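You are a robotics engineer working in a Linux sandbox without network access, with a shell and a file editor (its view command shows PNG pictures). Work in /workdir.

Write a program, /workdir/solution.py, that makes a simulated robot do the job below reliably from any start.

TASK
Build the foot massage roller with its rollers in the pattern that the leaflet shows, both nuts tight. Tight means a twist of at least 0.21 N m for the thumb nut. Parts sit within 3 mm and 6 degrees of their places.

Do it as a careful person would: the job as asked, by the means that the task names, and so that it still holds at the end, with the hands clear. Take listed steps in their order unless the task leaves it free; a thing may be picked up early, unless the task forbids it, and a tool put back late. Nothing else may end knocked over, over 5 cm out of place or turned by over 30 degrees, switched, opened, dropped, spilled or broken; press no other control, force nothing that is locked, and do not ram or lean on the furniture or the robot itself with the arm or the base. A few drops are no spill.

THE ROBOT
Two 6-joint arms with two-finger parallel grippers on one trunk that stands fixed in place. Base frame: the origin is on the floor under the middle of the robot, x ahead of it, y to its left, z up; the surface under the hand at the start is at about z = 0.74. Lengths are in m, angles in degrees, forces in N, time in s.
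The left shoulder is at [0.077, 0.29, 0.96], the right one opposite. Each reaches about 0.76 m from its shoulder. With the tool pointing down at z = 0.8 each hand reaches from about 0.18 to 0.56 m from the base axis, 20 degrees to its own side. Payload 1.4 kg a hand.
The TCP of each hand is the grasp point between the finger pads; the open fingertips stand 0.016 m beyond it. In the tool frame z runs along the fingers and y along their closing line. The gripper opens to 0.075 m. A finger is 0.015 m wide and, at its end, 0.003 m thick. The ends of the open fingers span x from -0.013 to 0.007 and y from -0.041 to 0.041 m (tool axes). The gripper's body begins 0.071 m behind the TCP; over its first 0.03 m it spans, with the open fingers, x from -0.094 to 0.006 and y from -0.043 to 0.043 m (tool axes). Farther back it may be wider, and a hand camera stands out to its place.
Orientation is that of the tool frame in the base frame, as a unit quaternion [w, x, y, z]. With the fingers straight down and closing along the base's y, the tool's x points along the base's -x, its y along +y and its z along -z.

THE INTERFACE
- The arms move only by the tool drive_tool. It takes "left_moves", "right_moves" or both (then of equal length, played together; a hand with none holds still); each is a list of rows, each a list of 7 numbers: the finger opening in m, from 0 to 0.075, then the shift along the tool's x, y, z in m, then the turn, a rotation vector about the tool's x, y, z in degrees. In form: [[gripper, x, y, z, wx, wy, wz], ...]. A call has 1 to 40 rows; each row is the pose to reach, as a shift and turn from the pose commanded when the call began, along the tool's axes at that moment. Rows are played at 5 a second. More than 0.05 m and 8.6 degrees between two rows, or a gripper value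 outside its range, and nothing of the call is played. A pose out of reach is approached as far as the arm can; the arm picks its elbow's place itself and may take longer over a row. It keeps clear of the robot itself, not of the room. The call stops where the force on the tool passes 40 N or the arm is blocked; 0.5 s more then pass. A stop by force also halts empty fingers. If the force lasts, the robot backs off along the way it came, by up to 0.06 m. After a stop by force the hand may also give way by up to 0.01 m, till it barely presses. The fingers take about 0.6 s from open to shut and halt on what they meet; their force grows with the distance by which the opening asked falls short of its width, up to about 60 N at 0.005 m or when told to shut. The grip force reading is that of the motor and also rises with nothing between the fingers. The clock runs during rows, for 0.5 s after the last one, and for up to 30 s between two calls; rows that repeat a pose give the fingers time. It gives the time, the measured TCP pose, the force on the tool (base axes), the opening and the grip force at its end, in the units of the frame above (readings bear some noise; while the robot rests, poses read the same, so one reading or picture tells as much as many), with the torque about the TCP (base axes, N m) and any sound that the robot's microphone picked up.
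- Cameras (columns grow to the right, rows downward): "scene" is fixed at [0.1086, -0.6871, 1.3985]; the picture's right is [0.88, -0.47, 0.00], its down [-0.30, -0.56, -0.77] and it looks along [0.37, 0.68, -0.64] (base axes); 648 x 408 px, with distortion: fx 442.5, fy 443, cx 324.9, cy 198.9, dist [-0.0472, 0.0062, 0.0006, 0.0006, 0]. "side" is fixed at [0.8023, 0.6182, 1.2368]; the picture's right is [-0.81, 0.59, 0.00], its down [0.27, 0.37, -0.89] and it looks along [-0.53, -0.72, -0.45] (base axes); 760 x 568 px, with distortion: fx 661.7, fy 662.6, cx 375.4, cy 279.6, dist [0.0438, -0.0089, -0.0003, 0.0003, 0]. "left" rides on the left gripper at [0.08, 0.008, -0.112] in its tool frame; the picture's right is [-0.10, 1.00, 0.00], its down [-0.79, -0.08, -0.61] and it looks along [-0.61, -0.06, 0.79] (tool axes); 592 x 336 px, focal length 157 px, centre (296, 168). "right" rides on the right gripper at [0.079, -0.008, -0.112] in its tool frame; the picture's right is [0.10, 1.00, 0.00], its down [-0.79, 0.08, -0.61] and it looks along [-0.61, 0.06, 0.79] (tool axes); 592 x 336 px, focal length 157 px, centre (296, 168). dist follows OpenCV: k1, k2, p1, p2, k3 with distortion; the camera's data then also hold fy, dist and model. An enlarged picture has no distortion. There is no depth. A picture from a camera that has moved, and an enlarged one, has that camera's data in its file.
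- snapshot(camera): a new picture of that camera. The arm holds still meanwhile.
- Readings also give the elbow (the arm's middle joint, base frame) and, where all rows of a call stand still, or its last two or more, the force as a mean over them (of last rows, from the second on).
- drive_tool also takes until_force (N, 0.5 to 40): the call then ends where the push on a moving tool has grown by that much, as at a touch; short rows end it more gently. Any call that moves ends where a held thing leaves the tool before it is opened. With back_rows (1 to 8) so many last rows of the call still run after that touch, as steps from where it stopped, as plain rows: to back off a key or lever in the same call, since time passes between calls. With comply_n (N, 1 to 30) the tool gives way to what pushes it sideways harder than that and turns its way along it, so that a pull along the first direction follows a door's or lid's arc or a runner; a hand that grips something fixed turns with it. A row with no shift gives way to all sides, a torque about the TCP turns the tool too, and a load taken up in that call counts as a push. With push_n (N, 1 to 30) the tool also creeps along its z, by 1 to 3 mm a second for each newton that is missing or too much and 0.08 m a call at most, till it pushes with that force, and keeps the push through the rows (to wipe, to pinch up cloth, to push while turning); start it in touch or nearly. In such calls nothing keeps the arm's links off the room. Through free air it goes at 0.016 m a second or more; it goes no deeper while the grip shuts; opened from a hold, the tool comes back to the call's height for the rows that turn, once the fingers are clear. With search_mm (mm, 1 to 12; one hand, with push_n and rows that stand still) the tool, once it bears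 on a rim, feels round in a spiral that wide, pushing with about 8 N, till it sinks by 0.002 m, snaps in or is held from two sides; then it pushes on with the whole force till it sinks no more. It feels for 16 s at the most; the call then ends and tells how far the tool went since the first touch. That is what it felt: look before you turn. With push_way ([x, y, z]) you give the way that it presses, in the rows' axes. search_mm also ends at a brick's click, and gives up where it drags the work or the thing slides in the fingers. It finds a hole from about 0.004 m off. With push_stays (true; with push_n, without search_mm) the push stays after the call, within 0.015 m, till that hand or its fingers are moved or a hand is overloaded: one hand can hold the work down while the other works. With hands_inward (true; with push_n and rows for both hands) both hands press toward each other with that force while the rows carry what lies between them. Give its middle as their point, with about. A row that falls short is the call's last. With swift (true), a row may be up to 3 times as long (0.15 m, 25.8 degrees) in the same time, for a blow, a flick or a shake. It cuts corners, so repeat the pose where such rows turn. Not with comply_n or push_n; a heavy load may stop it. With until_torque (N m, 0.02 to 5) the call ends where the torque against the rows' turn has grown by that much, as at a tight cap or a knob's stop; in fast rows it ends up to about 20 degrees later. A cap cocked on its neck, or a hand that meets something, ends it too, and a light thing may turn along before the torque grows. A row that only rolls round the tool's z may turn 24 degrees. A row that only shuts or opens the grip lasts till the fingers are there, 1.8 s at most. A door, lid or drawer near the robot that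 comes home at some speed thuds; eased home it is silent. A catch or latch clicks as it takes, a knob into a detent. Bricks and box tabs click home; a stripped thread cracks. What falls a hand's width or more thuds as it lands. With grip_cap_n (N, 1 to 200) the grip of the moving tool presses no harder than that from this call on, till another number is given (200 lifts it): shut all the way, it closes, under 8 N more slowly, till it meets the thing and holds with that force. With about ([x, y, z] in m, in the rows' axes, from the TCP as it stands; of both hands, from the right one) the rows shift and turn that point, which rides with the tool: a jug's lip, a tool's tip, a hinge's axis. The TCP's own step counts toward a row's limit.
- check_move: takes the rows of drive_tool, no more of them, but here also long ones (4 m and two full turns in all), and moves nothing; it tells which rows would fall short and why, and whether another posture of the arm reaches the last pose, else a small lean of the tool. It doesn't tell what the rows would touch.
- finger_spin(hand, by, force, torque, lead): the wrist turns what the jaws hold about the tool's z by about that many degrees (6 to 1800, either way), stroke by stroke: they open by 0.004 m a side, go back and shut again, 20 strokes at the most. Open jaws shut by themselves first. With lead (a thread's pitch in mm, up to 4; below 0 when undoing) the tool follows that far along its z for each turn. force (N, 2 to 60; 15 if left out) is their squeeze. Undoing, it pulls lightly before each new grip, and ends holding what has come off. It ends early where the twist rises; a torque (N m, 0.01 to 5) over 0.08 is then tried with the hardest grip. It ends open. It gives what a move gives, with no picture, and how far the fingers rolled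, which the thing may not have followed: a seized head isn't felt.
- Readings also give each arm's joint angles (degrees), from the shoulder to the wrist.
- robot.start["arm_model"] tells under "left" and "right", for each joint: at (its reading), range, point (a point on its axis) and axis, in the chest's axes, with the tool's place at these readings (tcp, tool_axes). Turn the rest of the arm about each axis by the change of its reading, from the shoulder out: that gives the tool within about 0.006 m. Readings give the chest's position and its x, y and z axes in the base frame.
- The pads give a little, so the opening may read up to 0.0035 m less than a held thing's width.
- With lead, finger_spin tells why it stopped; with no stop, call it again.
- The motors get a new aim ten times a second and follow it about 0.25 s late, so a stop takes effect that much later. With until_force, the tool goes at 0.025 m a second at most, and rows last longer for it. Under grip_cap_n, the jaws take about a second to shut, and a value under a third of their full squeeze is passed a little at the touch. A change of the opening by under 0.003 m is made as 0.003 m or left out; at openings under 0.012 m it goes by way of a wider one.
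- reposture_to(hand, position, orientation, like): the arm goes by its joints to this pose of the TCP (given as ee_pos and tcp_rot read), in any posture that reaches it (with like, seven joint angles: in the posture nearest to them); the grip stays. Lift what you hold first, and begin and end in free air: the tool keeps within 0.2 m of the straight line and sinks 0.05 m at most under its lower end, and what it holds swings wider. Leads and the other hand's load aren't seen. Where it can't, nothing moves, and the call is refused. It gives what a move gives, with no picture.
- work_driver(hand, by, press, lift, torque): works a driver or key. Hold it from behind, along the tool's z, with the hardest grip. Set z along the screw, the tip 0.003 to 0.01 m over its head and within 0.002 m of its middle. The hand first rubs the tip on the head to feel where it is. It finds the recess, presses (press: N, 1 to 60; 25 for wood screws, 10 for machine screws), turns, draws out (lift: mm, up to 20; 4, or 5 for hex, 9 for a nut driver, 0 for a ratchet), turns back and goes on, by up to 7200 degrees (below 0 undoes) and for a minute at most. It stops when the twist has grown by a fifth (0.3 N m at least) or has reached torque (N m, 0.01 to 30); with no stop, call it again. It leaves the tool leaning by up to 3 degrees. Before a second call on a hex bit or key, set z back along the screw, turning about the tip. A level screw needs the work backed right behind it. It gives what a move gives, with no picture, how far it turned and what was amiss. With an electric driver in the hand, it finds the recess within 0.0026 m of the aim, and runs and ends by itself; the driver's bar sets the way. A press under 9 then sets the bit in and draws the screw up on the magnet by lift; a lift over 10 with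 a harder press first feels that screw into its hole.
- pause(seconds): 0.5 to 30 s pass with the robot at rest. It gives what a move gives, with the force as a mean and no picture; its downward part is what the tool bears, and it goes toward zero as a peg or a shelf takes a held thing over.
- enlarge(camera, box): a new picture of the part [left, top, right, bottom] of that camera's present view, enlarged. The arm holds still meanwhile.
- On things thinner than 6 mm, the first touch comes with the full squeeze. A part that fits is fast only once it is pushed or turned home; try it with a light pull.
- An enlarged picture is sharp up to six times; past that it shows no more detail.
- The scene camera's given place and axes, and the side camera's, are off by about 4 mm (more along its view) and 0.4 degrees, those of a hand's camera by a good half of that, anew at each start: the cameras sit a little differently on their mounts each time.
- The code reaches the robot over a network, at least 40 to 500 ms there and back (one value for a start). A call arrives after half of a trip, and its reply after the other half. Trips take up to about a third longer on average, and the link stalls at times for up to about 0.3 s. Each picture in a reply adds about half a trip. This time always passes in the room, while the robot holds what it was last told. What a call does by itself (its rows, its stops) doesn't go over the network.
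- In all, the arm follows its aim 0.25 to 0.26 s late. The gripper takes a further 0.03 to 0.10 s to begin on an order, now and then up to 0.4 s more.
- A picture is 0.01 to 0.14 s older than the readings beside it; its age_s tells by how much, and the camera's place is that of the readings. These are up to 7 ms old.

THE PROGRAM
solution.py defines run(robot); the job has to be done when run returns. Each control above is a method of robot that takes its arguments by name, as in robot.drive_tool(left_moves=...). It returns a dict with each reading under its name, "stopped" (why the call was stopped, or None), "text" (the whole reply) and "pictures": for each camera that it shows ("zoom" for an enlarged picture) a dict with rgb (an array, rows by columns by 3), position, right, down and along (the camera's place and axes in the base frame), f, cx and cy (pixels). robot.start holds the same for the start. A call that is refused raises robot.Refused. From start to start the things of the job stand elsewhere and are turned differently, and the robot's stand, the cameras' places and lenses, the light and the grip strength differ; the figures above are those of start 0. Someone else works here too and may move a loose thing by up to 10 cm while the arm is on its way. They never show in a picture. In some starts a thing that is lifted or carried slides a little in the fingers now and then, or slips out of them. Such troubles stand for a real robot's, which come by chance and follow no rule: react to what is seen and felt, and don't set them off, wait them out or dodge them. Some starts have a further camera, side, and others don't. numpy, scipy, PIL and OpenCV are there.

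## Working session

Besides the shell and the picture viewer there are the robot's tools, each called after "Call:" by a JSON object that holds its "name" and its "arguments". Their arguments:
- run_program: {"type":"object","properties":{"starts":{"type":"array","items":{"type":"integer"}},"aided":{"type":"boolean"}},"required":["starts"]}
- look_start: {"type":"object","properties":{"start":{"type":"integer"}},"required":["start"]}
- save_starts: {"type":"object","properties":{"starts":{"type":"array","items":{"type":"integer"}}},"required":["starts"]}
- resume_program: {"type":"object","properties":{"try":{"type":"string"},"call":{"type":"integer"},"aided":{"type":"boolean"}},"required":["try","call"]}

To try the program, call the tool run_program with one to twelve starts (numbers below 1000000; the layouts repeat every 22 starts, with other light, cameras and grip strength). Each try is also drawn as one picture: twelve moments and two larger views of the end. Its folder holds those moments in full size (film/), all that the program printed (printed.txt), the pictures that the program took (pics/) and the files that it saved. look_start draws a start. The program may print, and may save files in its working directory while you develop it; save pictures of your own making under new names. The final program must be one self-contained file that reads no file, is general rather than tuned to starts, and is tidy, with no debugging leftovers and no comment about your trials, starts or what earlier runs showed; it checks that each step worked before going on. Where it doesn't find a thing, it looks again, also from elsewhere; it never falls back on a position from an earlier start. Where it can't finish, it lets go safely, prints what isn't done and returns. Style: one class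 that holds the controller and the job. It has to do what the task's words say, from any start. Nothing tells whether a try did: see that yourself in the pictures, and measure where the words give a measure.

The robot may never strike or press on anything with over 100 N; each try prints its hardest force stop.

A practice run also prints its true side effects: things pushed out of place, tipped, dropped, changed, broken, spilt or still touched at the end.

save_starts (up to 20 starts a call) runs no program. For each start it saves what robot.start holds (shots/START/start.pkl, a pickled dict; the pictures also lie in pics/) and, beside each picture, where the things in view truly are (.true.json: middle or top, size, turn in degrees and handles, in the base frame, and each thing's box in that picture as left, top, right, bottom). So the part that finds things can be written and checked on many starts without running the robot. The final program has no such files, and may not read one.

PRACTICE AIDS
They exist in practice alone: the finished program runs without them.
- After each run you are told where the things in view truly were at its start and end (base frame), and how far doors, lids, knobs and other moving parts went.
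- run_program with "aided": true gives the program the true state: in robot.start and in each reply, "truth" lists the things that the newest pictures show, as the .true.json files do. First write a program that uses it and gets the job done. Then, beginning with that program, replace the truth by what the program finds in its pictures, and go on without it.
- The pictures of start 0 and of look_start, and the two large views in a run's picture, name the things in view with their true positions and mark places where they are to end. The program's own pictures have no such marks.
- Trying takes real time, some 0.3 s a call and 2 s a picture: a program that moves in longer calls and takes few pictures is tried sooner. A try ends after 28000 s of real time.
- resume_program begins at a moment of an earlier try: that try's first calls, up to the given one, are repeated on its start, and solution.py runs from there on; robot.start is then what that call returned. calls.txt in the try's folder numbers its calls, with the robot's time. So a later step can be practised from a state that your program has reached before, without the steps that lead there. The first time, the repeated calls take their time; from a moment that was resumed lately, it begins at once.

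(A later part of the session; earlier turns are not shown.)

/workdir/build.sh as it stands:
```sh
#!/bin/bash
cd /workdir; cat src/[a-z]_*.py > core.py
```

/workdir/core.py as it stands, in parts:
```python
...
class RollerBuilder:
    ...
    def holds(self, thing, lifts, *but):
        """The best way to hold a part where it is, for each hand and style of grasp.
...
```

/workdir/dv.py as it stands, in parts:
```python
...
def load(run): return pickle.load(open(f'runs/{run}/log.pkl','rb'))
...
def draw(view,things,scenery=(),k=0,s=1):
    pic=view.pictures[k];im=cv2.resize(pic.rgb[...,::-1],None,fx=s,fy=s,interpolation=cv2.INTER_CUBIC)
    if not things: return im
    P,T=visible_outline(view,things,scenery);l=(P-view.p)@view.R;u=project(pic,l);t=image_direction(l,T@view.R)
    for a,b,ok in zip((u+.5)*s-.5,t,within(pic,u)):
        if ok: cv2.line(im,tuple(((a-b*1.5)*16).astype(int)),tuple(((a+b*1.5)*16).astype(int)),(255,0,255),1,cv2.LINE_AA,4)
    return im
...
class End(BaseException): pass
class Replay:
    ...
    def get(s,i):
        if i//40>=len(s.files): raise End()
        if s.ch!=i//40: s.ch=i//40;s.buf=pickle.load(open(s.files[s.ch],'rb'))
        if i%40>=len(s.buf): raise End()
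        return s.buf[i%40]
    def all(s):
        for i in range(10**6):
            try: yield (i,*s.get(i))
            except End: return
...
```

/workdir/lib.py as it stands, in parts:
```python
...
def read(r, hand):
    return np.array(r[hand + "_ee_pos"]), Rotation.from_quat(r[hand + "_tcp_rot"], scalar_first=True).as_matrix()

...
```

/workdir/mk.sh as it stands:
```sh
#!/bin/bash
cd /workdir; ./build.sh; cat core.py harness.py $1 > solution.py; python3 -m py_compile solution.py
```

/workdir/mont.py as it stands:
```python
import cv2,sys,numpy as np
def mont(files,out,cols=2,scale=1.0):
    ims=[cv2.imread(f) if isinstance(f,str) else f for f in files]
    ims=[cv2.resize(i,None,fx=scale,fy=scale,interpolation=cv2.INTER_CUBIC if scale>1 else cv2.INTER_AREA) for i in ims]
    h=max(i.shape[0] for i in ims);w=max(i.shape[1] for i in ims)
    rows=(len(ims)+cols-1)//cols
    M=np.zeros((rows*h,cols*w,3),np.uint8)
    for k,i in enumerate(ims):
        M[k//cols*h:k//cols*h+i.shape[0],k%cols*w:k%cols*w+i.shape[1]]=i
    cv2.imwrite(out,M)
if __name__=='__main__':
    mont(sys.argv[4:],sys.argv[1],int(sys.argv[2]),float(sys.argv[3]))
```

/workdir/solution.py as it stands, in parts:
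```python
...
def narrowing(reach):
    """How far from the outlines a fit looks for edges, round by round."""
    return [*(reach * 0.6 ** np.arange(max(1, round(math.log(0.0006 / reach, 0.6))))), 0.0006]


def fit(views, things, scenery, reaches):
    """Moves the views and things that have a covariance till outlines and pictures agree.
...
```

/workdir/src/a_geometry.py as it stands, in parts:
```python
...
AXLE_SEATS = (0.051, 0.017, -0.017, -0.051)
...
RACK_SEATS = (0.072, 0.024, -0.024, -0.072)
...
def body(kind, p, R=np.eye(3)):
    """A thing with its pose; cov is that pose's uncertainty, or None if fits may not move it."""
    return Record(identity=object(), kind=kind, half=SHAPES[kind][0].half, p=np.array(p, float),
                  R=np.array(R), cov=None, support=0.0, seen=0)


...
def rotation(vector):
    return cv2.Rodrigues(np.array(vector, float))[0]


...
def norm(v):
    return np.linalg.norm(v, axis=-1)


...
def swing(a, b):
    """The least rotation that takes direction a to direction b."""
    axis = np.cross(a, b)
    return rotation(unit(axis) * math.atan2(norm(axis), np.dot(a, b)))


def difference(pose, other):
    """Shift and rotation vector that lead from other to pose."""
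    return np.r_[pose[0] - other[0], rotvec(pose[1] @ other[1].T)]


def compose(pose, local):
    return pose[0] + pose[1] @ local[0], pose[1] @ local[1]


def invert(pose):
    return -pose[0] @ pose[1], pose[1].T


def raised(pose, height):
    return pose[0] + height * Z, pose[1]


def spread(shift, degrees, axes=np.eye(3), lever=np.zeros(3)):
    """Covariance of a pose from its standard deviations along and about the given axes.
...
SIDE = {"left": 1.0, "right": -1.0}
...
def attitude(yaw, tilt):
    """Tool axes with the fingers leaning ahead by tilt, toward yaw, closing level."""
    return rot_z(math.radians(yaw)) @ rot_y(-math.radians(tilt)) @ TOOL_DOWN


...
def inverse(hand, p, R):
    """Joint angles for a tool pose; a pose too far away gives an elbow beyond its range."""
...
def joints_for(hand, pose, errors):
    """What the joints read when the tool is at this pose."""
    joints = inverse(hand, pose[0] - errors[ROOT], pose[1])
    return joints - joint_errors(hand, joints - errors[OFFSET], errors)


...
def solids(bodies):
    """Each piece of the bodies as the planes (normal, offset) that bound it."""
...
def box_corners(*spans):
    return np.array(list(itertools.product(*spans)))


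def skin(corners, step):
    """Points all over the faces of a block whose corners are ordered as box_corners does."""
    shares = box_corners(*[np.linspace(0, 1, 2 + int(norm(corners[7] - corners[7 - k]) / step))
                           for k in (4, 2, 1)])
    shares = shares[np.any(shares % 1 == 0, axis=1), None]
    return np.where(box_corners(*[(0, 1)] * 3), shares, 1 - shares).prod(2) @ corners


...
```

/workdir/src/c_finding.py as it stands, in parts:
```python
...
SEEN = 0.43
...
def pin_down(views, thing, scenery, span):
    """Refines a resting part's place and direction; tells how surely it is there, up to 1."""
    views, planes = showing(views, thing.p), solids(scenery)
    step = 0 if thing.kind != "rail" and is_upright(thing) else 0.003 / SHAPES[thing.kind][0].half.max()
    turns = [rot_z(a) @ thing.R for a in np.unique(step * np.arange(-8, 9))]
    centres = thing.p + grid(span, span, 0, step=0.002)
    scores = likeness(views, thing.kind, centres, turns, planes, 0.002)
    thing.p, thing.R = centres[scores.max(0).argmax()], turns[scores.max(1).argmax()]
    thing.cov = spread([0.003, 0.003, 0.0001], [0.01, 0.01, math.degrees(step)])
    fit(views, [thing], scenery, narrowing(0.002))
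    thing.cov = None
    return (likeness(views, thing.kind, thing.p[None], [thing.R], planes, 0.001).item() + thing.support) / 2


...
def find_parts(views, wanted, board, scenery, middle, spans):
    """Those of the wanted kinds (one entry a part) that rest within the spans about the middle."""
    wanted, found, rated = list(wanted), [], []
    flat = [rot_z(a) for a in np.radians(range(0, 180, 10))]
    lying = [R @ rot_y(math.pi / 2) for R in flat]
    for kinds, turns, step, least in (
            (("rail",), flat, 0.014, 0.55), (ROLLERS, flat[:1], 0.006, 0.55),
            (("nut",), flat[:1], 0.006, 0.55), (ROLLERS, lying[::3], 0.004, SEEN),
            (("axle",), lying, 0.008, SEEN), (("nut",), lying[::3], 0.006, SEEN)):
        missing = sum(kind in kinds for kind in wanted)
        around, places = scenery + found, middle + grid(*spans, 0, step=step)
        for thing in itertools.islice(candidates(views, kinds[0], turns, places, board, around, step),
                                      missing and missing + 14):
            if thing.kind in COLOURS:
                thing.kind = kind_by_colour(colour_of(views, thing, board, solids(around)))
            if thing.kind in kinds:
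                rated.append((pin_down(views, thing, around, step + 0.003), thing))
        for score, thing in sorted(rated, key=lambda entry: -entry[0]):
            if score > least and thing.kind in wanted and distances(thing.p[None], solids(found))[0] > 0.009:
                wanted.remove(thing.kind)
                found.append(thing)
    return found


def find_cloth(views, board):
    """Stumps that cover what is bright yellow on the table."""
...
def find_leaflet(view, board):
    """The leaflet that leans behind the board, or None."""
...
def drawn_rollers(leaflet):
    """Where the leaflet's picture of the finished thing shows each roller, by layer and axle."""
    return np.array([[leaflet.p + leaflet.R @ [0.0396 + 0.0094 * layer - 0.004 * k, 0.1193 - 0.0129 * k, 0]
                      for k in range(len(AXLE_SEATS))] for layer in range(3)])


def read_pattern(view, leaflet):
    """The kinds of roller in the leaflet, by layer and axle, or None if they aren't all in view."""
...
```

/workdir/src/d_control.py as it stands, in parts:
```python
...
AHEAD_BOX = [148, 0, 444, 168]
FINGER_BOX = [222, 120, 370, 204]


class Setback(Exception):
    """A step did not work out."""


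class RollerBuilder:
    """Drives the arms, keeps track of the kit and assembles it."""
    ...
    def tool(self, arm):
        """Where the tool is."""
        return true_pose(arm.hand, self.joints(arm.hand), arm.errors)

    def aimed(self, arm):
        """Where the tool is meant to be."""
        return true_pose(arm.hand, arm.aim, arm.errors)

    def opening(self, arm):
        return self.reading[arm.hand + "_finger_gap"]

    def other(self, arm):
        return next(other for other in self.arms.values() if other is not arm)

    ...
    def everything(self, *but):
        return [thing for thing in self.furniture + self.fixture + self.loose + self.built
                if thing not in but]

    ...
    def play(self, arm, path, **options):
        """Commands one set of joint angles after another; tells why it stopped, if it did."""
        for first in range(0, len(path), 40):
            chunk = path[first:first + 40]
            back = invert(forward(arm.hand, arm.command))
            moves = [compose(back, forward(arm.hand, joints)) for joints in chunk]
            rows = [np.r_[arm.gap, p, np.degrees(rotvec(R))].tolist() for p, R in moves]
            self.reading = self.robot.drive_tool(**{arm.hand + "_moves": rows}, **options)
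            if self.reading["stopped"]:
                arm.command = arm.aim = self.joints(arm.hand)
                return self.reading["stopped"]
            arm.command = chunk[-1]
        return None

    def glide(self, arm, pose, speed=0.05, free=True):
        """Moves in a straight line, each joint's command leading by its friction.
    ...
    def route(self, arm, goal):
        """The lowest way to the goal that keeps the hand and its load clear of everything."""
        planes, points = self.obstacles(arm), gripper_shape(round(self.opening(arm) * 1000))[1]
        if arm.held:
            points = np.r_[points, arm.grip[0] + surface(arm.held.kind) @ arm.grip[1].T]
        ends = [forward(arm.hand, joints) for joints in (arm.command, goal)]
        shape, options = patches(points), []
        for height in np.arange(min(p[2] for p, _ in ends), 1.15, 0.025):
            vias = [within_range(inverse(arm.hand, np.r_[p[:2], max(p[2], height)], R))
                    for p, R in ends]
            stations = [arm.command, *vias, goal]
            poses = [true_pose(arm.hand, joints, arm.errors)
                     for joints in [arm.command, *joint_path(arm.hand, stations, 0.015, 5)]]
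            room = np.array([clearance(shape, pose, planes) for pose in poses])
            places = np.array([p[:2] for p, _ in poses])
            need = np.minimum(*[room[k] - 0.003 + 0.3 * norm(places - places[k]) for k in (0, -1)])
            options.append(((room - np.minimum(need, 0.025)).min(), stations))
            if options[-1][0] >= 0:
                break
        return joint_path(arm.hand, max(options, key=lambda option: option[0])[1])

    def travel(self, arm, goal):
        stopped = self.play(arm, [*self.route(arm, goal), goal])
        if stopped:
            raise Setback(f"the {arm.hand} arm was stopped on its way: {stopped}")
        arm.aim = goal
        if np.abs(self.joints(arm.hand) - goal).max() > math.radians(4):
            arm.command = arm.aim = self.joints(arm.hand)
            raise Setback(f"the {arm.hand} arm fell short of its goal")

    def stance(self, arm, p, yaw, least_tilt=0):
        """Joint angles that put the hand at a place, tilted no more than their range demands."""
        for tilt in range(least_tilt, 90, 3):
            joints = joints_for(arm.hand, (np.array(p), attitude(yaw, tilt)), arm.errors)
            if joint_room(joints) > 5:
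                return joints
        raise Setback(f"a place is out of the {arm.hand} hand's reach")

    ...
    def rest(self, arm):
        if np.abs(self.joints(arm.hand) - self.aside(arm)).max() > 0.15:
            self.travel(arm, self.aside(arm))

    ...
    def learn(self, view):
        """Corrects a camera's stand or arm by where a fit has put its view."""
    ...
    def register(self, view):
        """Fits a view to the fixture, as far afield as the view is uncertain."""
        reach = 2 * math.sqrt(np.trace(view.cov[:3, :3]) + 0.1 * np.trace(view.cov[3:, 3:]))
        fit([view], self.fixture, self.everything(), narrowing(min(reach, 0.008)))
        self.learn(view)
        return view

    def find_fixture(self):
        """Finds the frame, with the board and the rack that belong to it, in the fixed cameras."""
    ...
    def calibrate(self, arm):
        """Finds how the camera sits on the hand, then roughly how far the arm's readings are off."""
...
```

```bash
cd /workdir && cat > src/f_survey.py <<'E'

    # ------------------------------------------------------------------------ surveying

    def look_from(self, arm, p, yaw, least_tilt=0):
        self.rest(self.other(arm))
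        self.travel(arm, self.stance(arm, p, yaw, least_tilt))

    def sweep(self):
        """Views of the whole work place, from the fixed cameras and from both hands."""
        middle, views = self.frame.p, []
        for arm in self.arms.values():
            side = SIDE[arm.hand]
            for k, (x, y, yaw) in enumerate(LOOKOUTS):
                self.look_from(arm, middle + [x, side * y, 0.2], side * yaw, 20 * (k < 2))
                views.append(self.register(self.view(arm.hand)) if arm.mount else self.calibrate(arm))
            self.rest(arm)
        strips = [middle + box_corners((-0.22, 0.17), (y - 0.14, y + 0.14), (-0.03, 0.02))
                  for y in (-0.27, 0, 0.27)]
        for camera in list(self.stands):
            views.append(self.register(self.view(camera, *strips, middle + ASSEMBLY)))
            if self.frame.support < 0.55:
                del views[-1], self.stands[camera]
        return views

    def read_leaflet(self):
        """The pattern of rollers, once two looks at the leaflet agree on it."""
        patterns, foot = [], self.frame.p + [0.16, 0, 0]
        for arm, offset in itertools.product(self.arms.values(), (0, 0.02, -0.02, 0.05)):
            self.look_from(arm, (foot[0] - 0.17, foot[1] + offset, 1.08), 0, 45)
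            view = self.view(arm.hand)
            leaflet = find_leaflet(view, self.board)
            if leaflet:
                foot = leaflet.p
                pattern = read_pattern(self.view(arm.hand, drawn_rollers(leaflet).reshape(-1, 3)), leaflet)
                if pattern and pattern in patterns:
                    self.furniture.append(leaflet)
                    return pattern
                patterns.append(pattern)
        raise Setback("the leaflet could not be read")

    def prepare(self):
        self.find_fixture()
        views = self.sweep()
        self.pattern = self.read_leaflet()
        self.furniture += find_cloth(views, self.board)
        self.loose = [body("axle", self.rack.p + self.rack.R @ [0, y, 0.047]) for y in RACK_SEATS]
        self.loose += find_parts(views, [*np.ravel(self.pattern), "rail", "nut", "nut"], self.board,
                                 self.everything(), self.board.p, (0.23, 0.44))
E
cat > src/g_hands.py <<'E'

    # ------------------------------------------------------------------------ handling

    def settle(self, arm, pose, tolerance=0.001):
        for _ in range(4):
            self.glide(arm, pose)
            if norm(self.tool(arm)[0] - pose[0]) < tolerance:
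                break

    def squeeze(self, arm, gap):
        arm.gap = gap
        self.play(arm, [arm.command] * 2)

    def choose(self, seat, lifts, *but):
        """A part for the seat, how to take it and how to put it there."""
        puts, options = self.holds(seat, lifts, *but), []
        for thing in self.loose:
            if thing.kind == seat.kind:
                options += [(take.cost + puts[key].cost, thing, take, puts[key])
                            for key, take in self.holds(thing, (HOVER, 0)).items() if key in puts]
        if not options:
            raise Setback(f"no {seat.kind} can be brought to its place")
        return min(options, key=lambda option: option[0])[1:]

    def pick(self, thing, hold):
        arm, before = hold.arm, pose_of(thing)
        width = 2 * thing.half[0]
        self.rest(self.other(arm))
        arm.gap = width + 0.01
        self.travel(arm, joints_for(arm.hand, raised(hold.pose, HOVER), arm.errors))
        view = self.register(self.view(arm.hand, around(thing, 0.02)))
        self.score = pin_down([view], thing, self.everything(thing), 0.006)
        if self.score < SEEN:
            raise Setback(f"the {thing.kind} is no longer where it was")
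        pose = compose(pose_of(thing), compose(invert(before), hold.pose))
        self.glide(arm, raised(pose, 0.7 * HOVER))
        self.glide(arm, raised(pose, 0.004))
        self.settle(arm, pose)
        grip = compose(invert(self.tool(arm)), pose_of(thing))
        self.squeeze(arm, 0)
        if not width - 0.005 < self.opening(arm) < width + 0.002:
            raise Setback(f"the {thing.kind} was not gripped properly")
        arm.held, arm.grip = thing, (grip[0] * [1, 0, 1], grip[1])
        self.glide(arm, raised(self.tool(arm), HOVER))

    def inspect(self, arm, region):
        """Looks at the assembly with every camera, and corrects all that is believed about it."""
        held = arm.held
        views = [self.view(camera, region, ahead=False) for camera in (*self.arms, *self.stands)]
        axles = [thing for thing in self.built if thing.kind == "axle"]
        for axle in axles:
            axle.cov = spread(0.0001, [1, 1, 0], lever=0.056 * Z)
        if held:
            held.cov = spread(0.003, [2, 2, 2 * (held.kind == "rail")], held.R, held.p - self.tool(arm)[0])
        things = axles + [held] * bool(held)
        fit(views, [self.frame, *things], self.everything(), narrowing(0.003))
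        for view in views:
            self.learn(view)
        for thing in things:
            thing.cov = None
        if held:
            arm.grip = compose(invert(self.tool(arm)), pose_of(held))
        return views

    def tool_for(self, arm, seat, lift):
        """The tool pose that brings the held part in line with its seat, so far above it."""
        turn = np.eye(3)
        for k in (1, 2) if seat.kind == "rail" else (2,):
            axis = turn @ arm.held.R[:, k]
            turn = swing(axis * np.sign(axis @ seat.R[:, k]), seat.R[:, k]) @ turn
        return compose((seat.p + lift * seat.R[:, 2], turn @ arm.held.R), invert(arm.grip))
E
python3 - <<'E'
s=open('/workdir/src/a_geometry.py').read()
s=s.replace('''def raised(''','''def pose_of(thing):
    return thing.p, thing.R


def raised(''')
s=s.replace('''def skin(''','''def around(thing, margin):
    """The corners of a box that holds a part."""
    return thing.p + box_corners(*[(-half, half) for half in thing.half + margin]) @ thing.R.T


def skin(''')
open('/workdir/src/a_geometry.py','w').write(s)
s=open('/workdir/src/d_control.py').read()
s=s.replace('''FINGER_BOX = [222, 120, 370, 204]
''','''FINGER_BOX = [222, 120, 370, 204]
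HOVER = 0.05
ASSEMBLY = box_corners((-0.03, 0.03), (-0.11, 0.11), (-0.02, 0.14))

# Where the left hand looks from, as x and y from the frame, and yaw; the right one mirrors it.
LOOKOUTS = ((-0.02, 0.02, -15), (-0.06, 0.1, -60), (-0.12, 0.06, 0), (-0.14, 0.2, 20),
            (-0.12, 0.33, -15), (-0.02, 0.33, 0), (0.05, 0.25, -10), (0.03, 0.1, 10))
''')
s=s.replace('''            if self.reading["stopped"]:
''','''            if arm.held:
                arm.held.p, arm.held.R = compose(self.tool(arm), arm.grip)
            if self.reading["stopped"]:
''')
s=s.replace("[*self.route(arm, goal), goal]","[*self.route(arm, goal), goal, goal]")
open('/workdir/src/d_control.py','w').write(s)
s=open('/workdir/src/c_finding.py').read()
s=s.replace("around, places =","beside, places =").replace("board, around, step","board, beside, step").replace("solids(around)","solids(beside)").replace("thing, around, step","thing, beside, step").replace("SHAPES[thing.kind][0].half.max()","thing.half.max()")
open('/workdir/src/c_finding.py','w').write(s)
E
cat > harness.py <<'E'

import pickle, time, traceback, base64, zlib
np.set_printoptions(precision=2, suppress=True, linewidth=200)
MM = np.array([1e3] * 3 + [57.3] * 3)
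STATE = None
class Logged:
    def __init__(s, robot):
        s._r = robot; s.Refused = robot.Refused; s.start = robot.start; s.log = [('start', {}, s.pack(robot.start))]; s.n = 0; s.truth = []
    def pack(s, r):
        r = {k: v for k, v in r.items() if k not in ('scene', 'side', 'left', 'right', 'zoom')}
        r['pictures'] = {c: {**p, 'rgb': cv2.imencode('.png', p['rgb'], [cv2.IMWRITE_PNG_COMPRESSION, 1])[1]} for c, p in r.get('pictures', {}).items()}
        return r
    def add(s, *e):
        s.n += 1
        if s.n % 40 == 0: s.flush(s.n - 40); s.log = []
        s.log.append(e)
    def flush(s, i): pickle.dump(s.log, open('log%04d.pkl' % i, 'wb'))
    def __getattr__(s, name):
        def f(**k):
            try: r = getattr(s._r, name)(**k)
            except s.Refused as e:
                s.add(name, k, {'refused': str(e)}); raise
            s.truth = r.get('truth') or s.truth
            s.add(name, k, s.pack(r)); return r
        return f
STATES = {}; NOTES = []
def dumps(b):
    d = {k: v for k, v in vars(b).items() if k not in ('robot', 'reading', 'views')}
    d['lenses'] = {c: Record(f=l.f, centre=l.centre, size=l.size) for c, l in b.lenses.items()}
    d['stands'] = {c: Record(p=l.p, R=l.R, cov=l.cov) for c, l in b.stands.items()}
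    return zlib.compress(pickle.dumps(d))
def mark(b, label=''):
    STATES[b.robot.n] = dumps(b); note(b, 'MARK', label)
def note(b, *a):
    NOTES.append(f"{b.robot.n} t{b.reading['time_s']:.0f} " + ' '.join(f'{x:.2f}' if isinstance(x, float) else str(x) for x in a))
def restore(cls, robot, state=None):
    b = cls.__new__(cls); vars(b).update(pickle.loads(zlib.decompress(state or base64.b64decode(STATE)))); b.robot = robot; b.reading = robot.start
    if 'time_s' not in b.reading or 'left_ee_pos' not in b.reading: b.reading = robot.pause(seconds=.5)
    return b
def run(robot):
    r = Logged(robot); t = time.time()
    try: main(r)
    except Exception: print(traceback.format_exc()[-700:])
    print('calls', r.n, 'real', round(time.time() - t), 'cpu', round(time.process_time()))
    r.flush(r.n // 40 * 40); pickle.dump(STATES, open('states.pkl', 'wb')); open('notes.txt', 'w').write('\n'.join(NOTES) + '\n')
E
cat > rs.sh <<'E'
#!/bin/bash
# rs.sh experiment run call
cd /workdir; ./mk.sh $1; python3 -c "
import pickle,base64
print('STATE =',base64.b64encode(pickle.load(open('runs/$2/states.pkl','rb'))[$3]))" >> solution.py
E
chmod +x rs.sh
cat > x3.py <<'E'

def feel(b, arm, seat):
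    h = arm.hand
    note(b, 'off', (arm.held.p - seat.p) * 1e3, 'lag', difference(b.tool(arm), b.aimed(arm)) * MM, b.reading[h + '_wrist_force'], b.reading[h + '_wrist_torque'], b.opening(arm) * 1e3, b.reading[h + '_grip_force'], b.reading.get('sound', ''))
def tr(b, thing):
    t = min(b.robot.truth, key=lambda t: norm(t['centre'] - thing.p)); return t['centre'], t['tilt']
def main(robot):
    b = RollerBuilder(robot); b.prepare(); note(b, b.pattern, len(b.loose), b.frame.p * 1e3, list(b.stands))
    for y in AXLE_SEATS:
        mark(b)
        seat = body('axle', b.frame.p + b.frame.R @ [0, y, .062])
        thing, take, put = b.choose(seat, (.03, -.012)); arm = take.arm
        b.pick(thing, take); note(b, 'picked', arm.hand, take.style, b.score, arm.grip[0] * 1e3); feel(b, arm, seat)
        b.travel(arm, joints_for(arm.hand, raised(put.pose, .02), arm.errors))
        for k in range(3):
            b.settle(arm, b.tool_for(arm, seat, .004)); p = pose_of(thing)
            b.inspect(arm, around(thing, .02))
            note(b, 'seen', difference(pose_of(thing), p) * MM, 'tip', (thing.p - .062 * thing.R[:, 2] - seat.p + .062 * Z) * 1e3, thing.seen, thing.support, b.frame.support)
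        mark(b, 'over')
        for d in (0, -3, -6, -9, -12, -15, -18, -21):
            b.glide(arm, b.tool_for(arm, seat, d / 1e3), .015, False); feel(b, arm, seat)
        p = pose_of(thing); b.inspect(arm, around(thing, .02)); note(b, 'seen', difference(pose_of(thing), p) * MM, tr(b, thing))
        b.squeeze(arm, .018); arm.held = None; b.loose.remove(thing); b.built.append(thing)
        b.glide(arm, raised(b.tool(arm), .06))
        b.inspect(arm, around(thing, .02)); note(b, 'left', (thing.p - seat.p) * 1e3, thing.R[:2, 2] * 57.3, tr(b, thing))
    mark(b)
E
./mk.sh x3.py
```

```text
(no output)
```

Call:
{"name": "run_program", "arguments": {"starts": [0,18], "aided": true}}

```text
start 0: the program ran to its end; ended at 288 s after 236 calls; force stops 0; side effects: none; picture: runs/012_start0/film.png
truly, at the start (base frame, m): roller axle middle [0.53, -0.22, 0.814], turned -90.0 degrees; roller axle middle [0.53, -0.268, 0.814], turned -90.0 degrees; roller axle middle [0.53, -0.316, 0.814], turned -90.0 degrees; roller axle middle [0.53, -0.364, 0.814], turned -90.0 degrees; ribbed roller middle [0.478, 0.2, 0.768], turned 120.0 degrees; fluted roller middle [0.299, 0.296, 0.754], turned -176.0 degrees; fluted roller middle [0.333, -0.257, 0.768], turned 62.0 degrees; ribbed roller middle [0.522, 0.054, 0.768], turned -93.0 degrees; knobbly roller middle [0.344, 0.223, 0.768], turned -3.0 degrees; knobbly roller middle [0.392, 0.073, 0.768], turned 34.0 degrees; knobbly roller middle [0.386, -0.361, 0.768], turned 177.0 degrees; knobbly roller middle [0.591, 0.201, 0.754], turned -93.0 degrees; ribbed roller middle [0.34, 0.158, 0.768], turned -90.0 degrees; fluted roller middle [0.503, 0.247, 0.768], turned -5.0 degrees; fluted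 roller middle [0.45, -0.236, 0.768], turned -90.0 degrees; ribbed roller middle [0.522, 0.102, 0.768], turned -12.0 degrees
truly, at the end (base frame, m): roller axle middle [0.451, -0.053, 0.817], turned -69.0 degrees; roller axle middle [0.451, -0.019, 0.817], turned -62.0 degrees; roller axle middle [0.403, -0.13, 0.773], turned -45.0 degrees; roller axle middle [0.449, -0.122, 0.817], turned -59.0 degrees; ribbed roller middle [0.478, 0.2, 0.768], turned 120.0 degrees; fluted roller middle [0.299, 0.296, 0.754], turned -176.0 degrees; fluted roller middle [0.333, -0.257, 0.768], turned 62.0 degrees; ribbed roller middle [0.522, 0.054, 0.768], turned -93.0 degrees; knobbly roller middle [0.344, 0.223, 0.768], turned -3.0 degrees; knobbly roller middle [0.392, 0.073, 0.768], turned 34.0 degrees; knobbly roller middle [0.386, -0.361, 0.768], turned 177.0 degrees; knobbly roller middle [0.591, 0.201, 0.754], turned -93.0 degrees; ribbed roller middle [0.34, 0.158, 0.768], turned -90.0 degrees; fluted roller middle [0.503, 0.247, 0.768], turned -5.0 degrees; fluted roller middle [0.45, -0.236, 0.768], turned -90.0 degrees; ribbed roller middle [0.522, 0.102, 0.768], turned -12.0 degrees
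calls 236 real 619 cpu 35

start 18: the program ran to its end; ended at 70 s after 56 calls; force stops 0; side effects: none; picture: runs/012_start18/film.png
truly, at the start (base frame, m): roller axle middle [0.63, -0.12, 0.814], turned -90.0 degrees; roller axle middle [0.63, -0.168, 0.814], turned -90.0 degrees; roller axle middle [0.63, -0.216, 0.814], turned -90.0 degrees; roller axle middle [0.63, -0.264, 0.814], turned -90.0 degrees; ribbed roller middle [0.367, 0.3, 0.754], turned 90.0 degrees; fluted roller middle [0.572, 0.303, 0.768], turned -75.0 degrees; fluted roller middle [0.555, -0.139, 0.768], turned -17.0 degrees; ribbed roller middle [0.354, 0.179, 0.754], turned -89.0 degrees; knobbly roller middle [0.393, 0.392, 0.754], turned -176.0 degrees; knobbly roller middle [0.471, 0.185, 0.768], turned -9.0 degrees; knobbly roller middle [0.521, -0.247, 0.768], turned 121.0 degrees; knobbly roller middle [0.468, 0.338, 0.768], turned 61.0 degrees; ribbed roller middle [0.454, 0.274, 0.768], turned -33.0 degrees; fluted roller middle [0.608, -0.083, 0.768], turned -149.0 degrees; fluted roller middle [0.408, -0.151, 0.768], turned 84.0 degrees; ribbed roller middle [0.622, 0.345, 0.768], turned -5.0 degrees
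truly, at the end (base frame, m): roller axle middle [0.63, -0.12, 0.814], turned -90.0 degrees; roller axle middle [0.63, -0.168, 0.814], turned -90.0 degrees; roller axle middle [0.63, -0.216, 0.814], turned -90.0 degrees; roller axle middle [0.63, -0.264, 0.814], turned -90.0 degrees; ribbed roller middle [0.367, 0.3, 0.754], turned 90.0 degrees; fluted roller middle [0.572, 0.303, 0.768], turned -75.0 degrees; fluted roller middle [0.555, -0.139, 0.768], turned -17.0 degrees; ribbed roller middle [0.354, 0.179, 0.754], turned -89.0 degrees; knobbly roller middle [0.393, 0.392, 0.754], turned -176.0 degrees; knobbly roller middle [0.471, 0.185, 0.768], turned -9.0 degrees; knobbly roller middle [0.521, -0.247, 0.768], turned 121.0 degrees; knobbly roller middle [0.468, 0.338, 0.768], turned 61.0 degrees; ribbed roller middle [0.454, 0.274, 0.768], turned -33.0 degrees; fluted roller middle [0.608, -0.083, 0.768], turned -149.0 degrees; fluted roller middle [0.408, -0.151, 0.768], turned 84.0 degrees; ribbed roller middle [0.622, 0.345, 0.768], turned -5.0 degrees
ands))
                              ~~~~~~~~~^^
  File "solution.py", line 1224, in prepare
    self.pattern = self.read_leaflet()
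                   ~~~~~~~~~~~~~~~~~^^
  File "solution.py", line 1209, in read_leaflet
    self.look_from(arm, (foot[0] - 0.17, foot[1] + offset, 1.08), 0, 45)
    ~~~~~~~~~~~~~~^^^^^^^^^^^^^^^^^^^^^^^^^^^^^^^^^^^^^^^^^^^^^^^^^^^^^^
  File "solution.py", line 1186, in look_from
    self.travel(arm, self.stance(arm, p, yaw, least_tilt))
                     ~~~~~~~~~~~^^^^^^^^^^^^^^^^^^^^^^^^^
  File "solution.py", line 1052, in stance
    raise Setback(f"a place is out of the {arm.hand} hand's reach")
<run_path>.Setback: a place is out of the left hand's reach

calls 56 real 59 cpu 4
```

```bash
cd /workdir && cut -c1-170 runs/012_start0/notes.txt | head -52
```

```text
63 t70 [['ribbed', 'fluted', 'fluted', 'ribbed'], ['knobbly', 'knobbly', 'knobbly', 'knobbly'], ['ribbed', 'fluted', 'fluted', 'ribbed']] 19 [452. -69. 770.] ['side']
63 t70 MARK 
72 t110 picked right (30, 0.008) 0.69 [18.36  0.   46.24]
72 t110 off [  85.02 -250.02   27.31] lag [-1.77 -1.34 -4.13  0.12  0.25  0.02] [-0.1, 0.4, -2.9] [0.0, -0.05, -0.02] 6.90 59.60 
79 t118 seen [-0.4  -0.74 -0.84  0.29 -0.89  0.  ] tip [ 0.43 -1.48  3.04] 127 0.57 0.95
84 t121 seen [ 0.42 -0.16 -0.72 -0.15  0.19 -0.  ] tip [-1.07 -0.6   3.21] 132 0.60 0.94
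91 t127 seen [-0.26  1.19  0.36 -1.06  1.22  0.  ] tip [0.22 0.65 3.73] 128 0.63 0.95
91 t127 MARK over
92 t129 off [-1.09 -1.07 -0.48] lag [-0.88 -0.77 -0.4  -0.29  0.18 -0.03] [3.1, 3.3, 0.8] [-0.06, 0.03, 0.0] 6.90 59.20 
93 t130 off [ 0.61  1.12 -1.59] lag [ 0.53  1.02  1.4   0.18 -0.17 -0.02] [2.7, 2.3, 4.3] [-0.15, 0.21, 0.0] 6.90 59.70 
94 t132 off [ 2.06  1.79 -1.91] lag [ 1.72  1.52  4.03  0.36 -0.49  0.15] [1.1, 1.2, 4.3] [0.07, 0.19, 0.01] 6.90 61.10 
95 t133 off [ 2.74  2.76 -2.02] lag [ 2.12  2.33  6.85  0.58 -0.8  -0.06] [1.4, 1.9, 4.7] [-0.14, 0.13, 0.0] 6.90 59.80 
96 t135 off [ 3.87  3.26 -2.12] lag [ 3.02  2.54  9.68  0.92 -1.08 -0.04] [0.9, 0.8, 4.0] [-0.08, 0.06, -0.05] 6.90 59.50 
97 t137 off [  5.71   3.35 -11.11] lag [ 4.42  2.7   3.63  0.84 -1.59 -0.04] [-0.3, -0.5, 1.5] [0.01, -0.03, 0.04] 7.00 59.90 
98 t139 off [  5.96   3.47 -13.37] lag [ 5.1   2.82  4.44  0.87 -1.06 -0.23] [-2.8, -1.5, 0.2] [0.03, -0.08, -0.04] 6.90 60.70 
99 t140 off [  4.57   4.15 -17.25] lag [ 3.64  3.44  3.54  0.91 -1.17 -0.11] [0.7, -0.1, 1.8] [0.03, -0.03, 0.04] 6.90 60.20 
102 t140 seen [ 0.36 -1.53  2.1  -0.56  1.24  0.01] ([0.449, -0.02, 0.818], 1)
107 t145 left [  0.23  -0.32 -17.17] [-0.48  0.03] ([0.449, -0.02, 0.817], 0)
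107 t145 MARK 
115 t158 picked right (30, 0.008) 0.71 [18.69 -0.   46.56]
115 t158 off [  84.22 -166.04   29.88] lag [-1.18 -0.7  -2.05 -0.05  0.24  0.1 ] [-0.5, 0.6, -2.2] [-0.01, -0.06, -0.03] 6.90 60.30 
123 t165 seen [-3.69 -3.81 -1.2  -0.61  0.21  0.  ] tip [-5.85 -4.78  2.31] 133 0.86 0.96
130 t171 seen [-1.04  1.18 -1.11  0.12 -0.02  0.  ] tip [1.37 1.63 5.21] 127 0.94 0.96
134 t173 seen [-0.16  0.33 -0.13 -0.05 -0.04  0.  ] tip [-0.09  0.16  3.75] 127 0.97 0.98
134 t173 MARK over
135 t176 off [-0.67  0.4   1.67] lag [-0.6   0.64  1.7  -0.22 -0.01  0.11] [-0.5, -0.2, 2.3] [-0.05, 0.02, -0.03] 6.90 60.00 
136 t177 off [-1.35 -0.23 -1.6 ] lag [-1.19  0.06  1.43 -0.28  0.09  0.11] [-0.1, 0.0, 0.6] [-0.04, 0.07, -0.05] 6.90 59.70 
137 t178 off [-0.65  0.44 -3.95] lag [-0.68  0.57  2.08 -0.1  -0.12  0.05] [-0.3, 0.1, 1.0] [-0.05, 0.02, -0.03] 6.90 60.00 
138 t180 off [-0.33  0.48 -7.77] lag [-0.45  0.59  1.26 -0.07 -0.23 -0.01] [0.6, -0.1, 1.3] [-0.01, -0.01, -0.06] 6.90 59.60 
139 t181 off [ -0.41   0.42 -11.79] lag [-0.62  0.51  0.23 -0.04 -0.33 -0.01] [-0.4, 0.1, 0.9] [-0.03, 0.02, -0.02] 6.90 59.60 
140 t182 off [ -0.24   0.29 -12.86] lag [-0.34  0.32  2.16  0.02 -0.2   0.14] [-1.2, -0.4, 0.0] [0.01, 0.02, -0.05] 6.90 60.10 
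141 t184 off [ -0.51   0.59 -15.96] lag [-0.61  0.63  2.06  0.01 -0.2   0.  ] [0.2, 0.2, 3.2] [-0.11, 0.13, -0.07] 6.90 60.00 
142 t185 off [ -0.41   0.59 -16.16] lag [-0.51  0.63  4.86  0.01 -0.2  -0.  ] [0.3, 1.3, 5.5] [-0.15, 0.22, -0.06] 6.90 60.20 
145 t185 seen [ 0.13 -0.68  0.6   0.02 -0.07  0.  ] ([0.449, -0.054, 0.817], 0)
150 t189 left [ -0.03  -0.19 -18.38] [0.59 0.68] ([0.45, -0.054, 0.817], 0)
150 t189 MARK 
161 t206 picked right (30, 0.008) 0.66 [22.39 -0.   46.28]
161 t206 off [  83.66 -227.67   29.84] lag [-0.85  0.4  -2.39 -0.04  0.46  0.1 ] [-1.1, 0.2, -1.5] [0.03, -0.05, 0.02] 7.00 59.70 
168 t214 seen [ 0.53  0.62 -1.06 -1.39  1.43  0.  ] tip [ 0.17 -0.92  3.01] 130 0.57 0.96
172 t216 seen [-0.98 -0.28 -1.6  -1.87  2.78 -0.01] tip [-3.76 -2.09  2.76] 133 0.65 0.95
179 t222 seen [-2.73 -3.26 -0.41  2.03 -3.43 -0.01] tip [0.45 0.5  3.71] 134 0.94 0.95
179 t222 MARK over
180 t224 off [0.12 1.54 0.05] lag [ 0.15  1.53  0.08  0.06 -0.04  0.07] [-2.8, -2.2, -0.3] [0.07, -0.07, -0.03] 7.00 59.80 
181 t226 off [ 1.5   0.64 -1.59] lag [ 1.35  0.48  1.43  0.22 -0.26  0.15] [-1.4, -0.5, 2.8] [-0.03, 0.06, -0.05] 7.00 60.20 
182 t227 off [ 0.93  2.09 -1.41] lag [ 0.66  1.94  4.61  0.21 -0.37  0.1 ] [1.0, -0.6, 4.7] [-0.09, 0.16, 0.01] 7.00 59.80 
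183 t228 off [ 1.9   0.94 -1.71] lag [ 1.64  0.78  7.31  0.22 -0.37 -0.  ] [0.7, 0.3, 5.7] [-0.13, 0.24, -0.02] 7.00 60.00 
184 t230 off [ 1.62  1.76 -1.73] lag [ 1.26  1.56 10.28  0.27 -0.47 -0.11] [1.0, -0.2, 7.6] [-0.17, 0.29, 0.04] 7.00 60.00 
185 t232 off [ 2.1   1.5  -1.93] lag [ 1.76  1.18 13.08  0.39 -0.46  0.06] [-0.6, -0.4, 8.7] [-0.15, 0.43, 0.0] 7.00 60.00 
186 t234 off [ 2.55  2.78 -2.38] lag [ 1.98  2.45 15.62  0.4  -0.72  0.23] [-0.6, -0.8, 12.0] [-0.24, 0.54, 0.01] 7.00 60.00 
187 t237 off [ 3.8   2.71 -2.55] lag [ 2.86  2.09 18.42  0.72 -1.1   0.17] [-0.8, -1.2, 15.3] [-0.27, 0.61, -0.03] 7.00 60.20 
190 t237 seen [-1.98 -1.3   2.07  0.16  0.19  0.01] ([0.452, -0.085, 0.832], 1)
195 t242 left [ -3.36  -2.38 -20.32] [-0.41 -0.72] ([0.451, -0.053, 0.817], 0)
```

View /workdir/runs/012_start0/film.png

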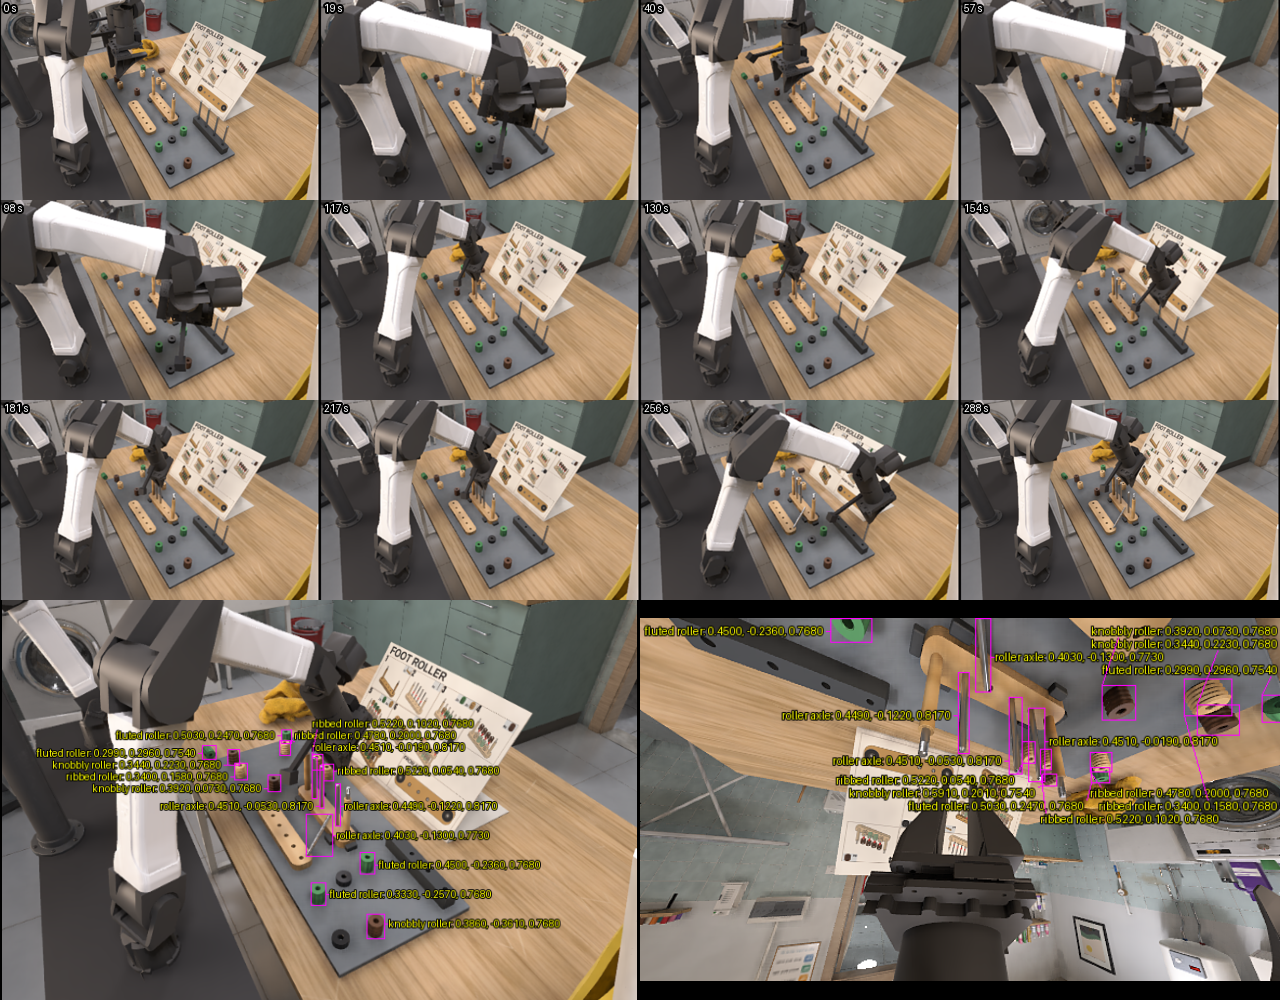

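```bash
cd /workdir && cat > tmp/j1.py <<'E'
from dv import *
R=Replay(sys.argv[1]);h=sys.argv[2]
def rp(r):
    w,*xyz=r[h+'_tcp_rot'];return np.array(r[h+'_ee_pos']),Rotation.from_quat([*xyz,w]).as_matrix()
cmd=rp(R.start);q=inverse(h,*cmd)
for i,n,k,r in R.all():
    if n=='drive_tool' and h+'_moves' in k:
        m=k[h+'_moves'][-1];cmd=compose(cmd,(np.array(m[1:4]),rotation(np.radians(m[4:]))))
        q2=inverse(h,*rp(r))
        if int(sys.argv[3])<=i<=int(sys.argv[4]):print(i,len(k[h+'_moves']),'lag',np.degrees(inverse(h,*cmd)-q2),'moved',np.degrees(q2-q))
        q=q2
print(r.get('text','')[:100]); 
E
./py tmp/j1.py 012_start0 right 108 142; ./py -c "
from dv import *
print(Replay('012_start0').get(141)[2]['text'])"
```

```text
108 10 lag [-0.07  0.11  0.45 -0.14  0.36  0.28] moved [-27.07  -1.22   2.37  -1.19   3.47   6.83]
111 4 lag [-0.22  0.7  -0.01 -0.09  0.65  0.58] moved [ 0.02  2.31  1.94 -3.19 -0.03  0.07]
112 4 lag [-0.17  0.76  0.63 -0.9   0.63  0.56] moved [-0.09  2.15  3.29 -5.29  0.08  0.17]
113 2 lag [-0.06  0.64  0.88 -1.11  0.46  0.68] moved [ 0.06  0.51  0.25 -0.76 -0.03 -0.05]
114 2 lag [-0.16  0.69  0.74 -0.89  0.59  0.61] moved [ 0.1  -0.05  0.14 -0.21 -0.14  0.07]
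115 7 lag [-0.   -1.16 -0.91  0.55  0.04  0.06] moved [-0.07 -3.22 -6.62 10.1   0.08  0.15]
116 9 lag [ 0.23 -0.37  0.48 -0.31 -0.49 -0.28] moved [23.17 -3.15  6.89 -4.19 -1.16 -2.54]
117 3 lag [ 0.29  0.56  0.58 -0.82 -0.62 -0.14] moved [ 0.03  1.12  2.62 -3.09 -0.09 -0.09]
118 2 lag [ 0.42  0.02 -0.62  0.17 -0.75 -0.1 ] moved [-0.02  0.07 -0.32  0.36  0.07  0.11]
119 2 lag [ 0.38 -0.63 -0.36 -0.17 -0.72 -0.19] moved [ 0.15 -0.09 -0.23 -1.02 -0.11 -0.09]
120 2 lag [ 0.16  0.3   0.73  0.05 -0.5   0.02] moved [ 0.15  0.03  0.22  1.01 -0.07 -0.15]
124 2 lag [-0.09  0.28 -0.33 -0.48  0.52 -0.17] moved [-0.17  0.8  -1.23 -0.65  0.25  0.11]
125 2 lag [ 0.16 -1.43  0.73  0.18  0.35 -0.23] moved [ 0.06 -0.13  0.38  0.32  0.25 -0.1 ]
126 2 lag [-0.08 -1.28 -0.66 -0.53 -0.2  -0.04] moved [ 0.08 -0.22  0.09  0.03 -0.59 -0.14]
127 2 lag [-0.01  0.45 -0.23 -0.69  0.44  0.35] moved [-0.21  0.04 -0.55  0.    0.49  0.27]
131 2 lag [-0.12  0.39  0.31  0.21  0.36  0.52] moved [-0.02  0.13 -0.01  0.3  -0.08  0.11]
135 3 lag [-0.28  0.48  1.12 -1.14  0.64  0.38] moved [ 0.03  0.17  0.21 -0.26  0.05  0.07]
136 3 lag [-0.26  0.55  0.98 -1.19  0.62  0.55] moved [-0.04  0.15  0.53 -0.57  0.08  0.13]
137 3 lag [-0.27  0.66  0.9  -0.94  0.63  0.55] moved [ 0.    0.13  0.48 -0.87  0.05  0.03]
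138 3 lag [-0.28  0.63  0.7  -0.61  0.69  0.68] moved [-0.    0.26  0.58 -0.95 -0.03  0.01]
139 3 lag [-0.29  0.66  0.36 -0.2   0.73  0.59] moved [ 0.02  0.21  0.71 -1.02 -0.04 -0.  ]
140 3 lag [-0.18  0.74 -0.04 -0.74  0.5   0.42] moved [-0.11  0.17 -0.02 -0.07  0.23  0.15]
141 3 lag [-0.26  0.75  0.71 -0.72  0.61  0.51] moved [ 0.06  0.24  0.4  -0.64 -0.03 -0.05]
142 3 lag [-0.25  0.97  1.07 -1.29  0.6   0.72] moved [-0.01  0.03 -0.   -0.03  0.    0.01]
4.35 times; it has an f, cx and cy of its own
time_s: 183.7
left_ee_pos: [0.351, 0.2289, 1.0009]
left_tcp_rot: [0.358, 0.414, 0.82, -0.167]
left_wrist_force: [2.4, 0.1, 0.6]
left_wrist_torque: [0.02, 0.04, 0.04]
left_finger_gap: 0.075
left_grip_force: 0.0
left_joint angles: [0.2, -17.3, 0.0, 121.8, 42.3, 55.3, -42.7]
left_elbow: [0.0008, 0.2999, 1.212]
right_ee_pos: [0.4489, -0.0476, 0.8714]
right_tcp_rot: [0.275, -0.28, 0.918, 0.062]
right_wrist_force: [0.2, 0.2, 3.2]
right_wrist_torque: [-0.11, 0.13, -0.07]
right_finger_gap: 0.0069
right_grip_force: 60.0
right_joint angles: [33.8, 26.7, 0.0, 100.1, 20.5, 92.2, -0.7]
right_elbow: [0.175, -0.2228, 1.196]
right joints allow a turn about the tool's z of: [120.0, -120.0]
chest position: [-0.0002, 0.0001, 0.96]
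chest axes: [[1.0, 0.0, 0.0001], [0.0, 1.0, 0.0], [-0.0001, 0.0, 1.0]]
```

```bash
cd /workdir && cat > tmp/r1.py <<'E'
from dv import *
import core
exec(open('harness.py').read());exec(open('x3.py').read())
ims=[]
reg=RollerBuilder.register
def register(b,v):
    reg(b,v)
    if v.camera in('scene','side'): print(v.camera,b.frame.seen,b.frame.support,b.board.seen,b.board.support);ims.append(draw(v,b.fixture,k=-1))
    return v
RollerBuilder.register=register
ins=RollerBuilder.inspect
def inspect(b,arm,r):
    V=ins(b,arm,r);ims.extend(draw(v,[b.frame,arm.held]) for v in V);raise End()
RollerBuilder.inspect=inspect
R=Replay('012_start0');R.n=0
try: main(R)
except End: pass
mont([cv2.resize(i,(i.shape[1]*336//i.shape[0],336)) for i in ims],'tmp/m0.png',2)
E
./py tmp/r1.py
```

```text
scene 0 0.0 107 0.9158878504672897
side 774 0.9702842377260982 334 0.8922155688622755
```

View /workdir/tmp/m0.png

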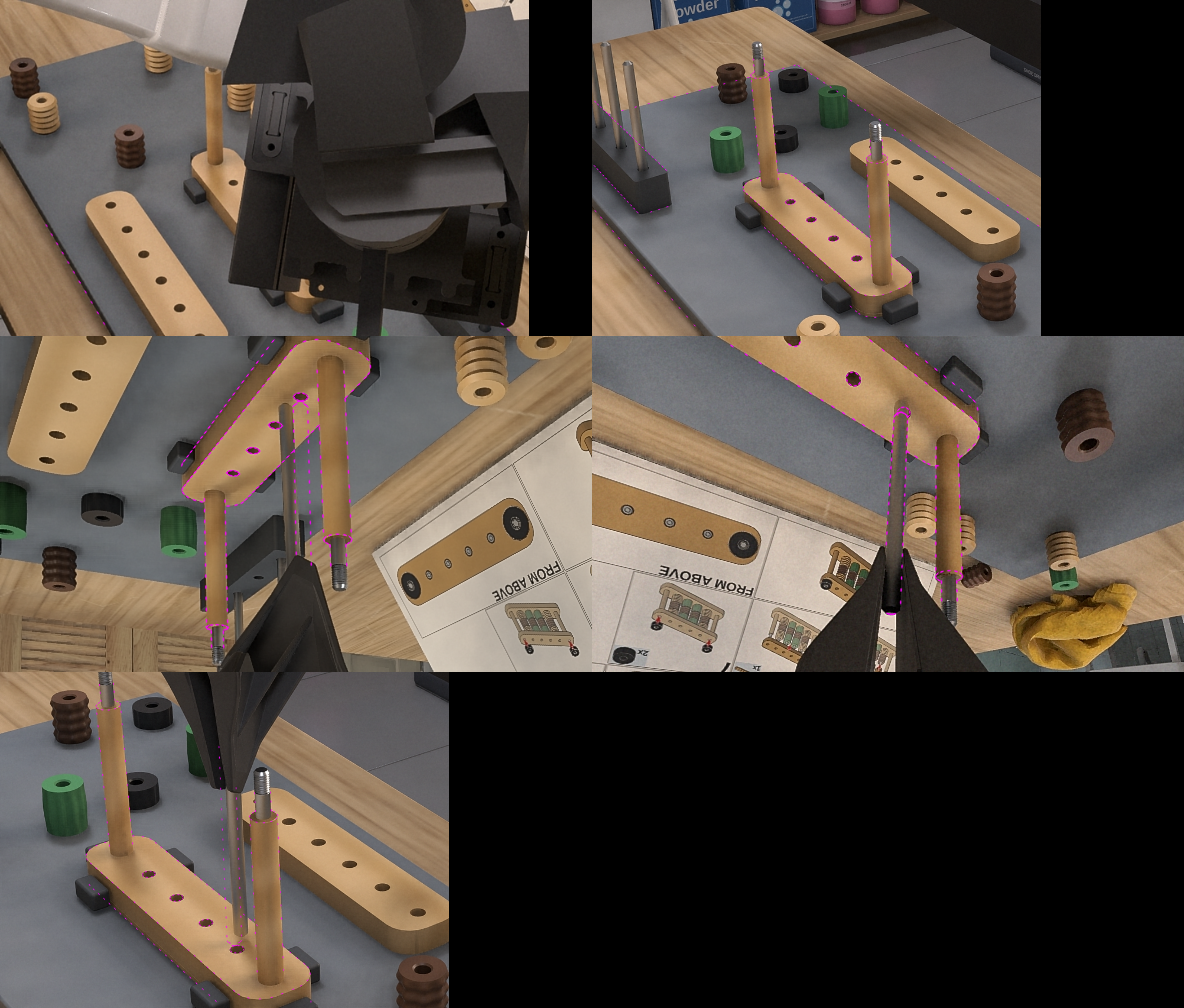

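```bash
cd /workdir && cat > x4.py <<'E'

def main(robot):
    b = RollerBuilder(robot); b.find_fixture()
    for arm in b.arms.values(): b.rest(arm)
    b.travel(arm, joints_for('right', (np.array([.45, -.06, .97]), attitude(30, 35)), arm.errors))
    for n, d in ((20, .15), (30, -.15), (30, .15), (30, -.35)):
        for k in range(n): b.play(arm, [arm.command + np.radians(d) * np.array([.4, 1, -1, -1, 1, 1])])
E
./mk.sh x4.py; ./py -c "
from dv import *
R=Replay('012_start0')
for i in (132,133,128,129):
  p=R.get(i)[2]['pictures']['zoom'];print(R.get(i)[1]['camera'],p['position'],p['right'])"
```

```text
left [0.28 0.34 1.02] [0.83 0.54 0.09]
right [ 0.35 -0.12  0.94] [-0.61  0.79 -0.09]
left [0.28 0.34 1.02] [0.83 0.54 0.09]
right [ 0.35 -0.12  0.95] [-0.61  0.79 -0.09]
```

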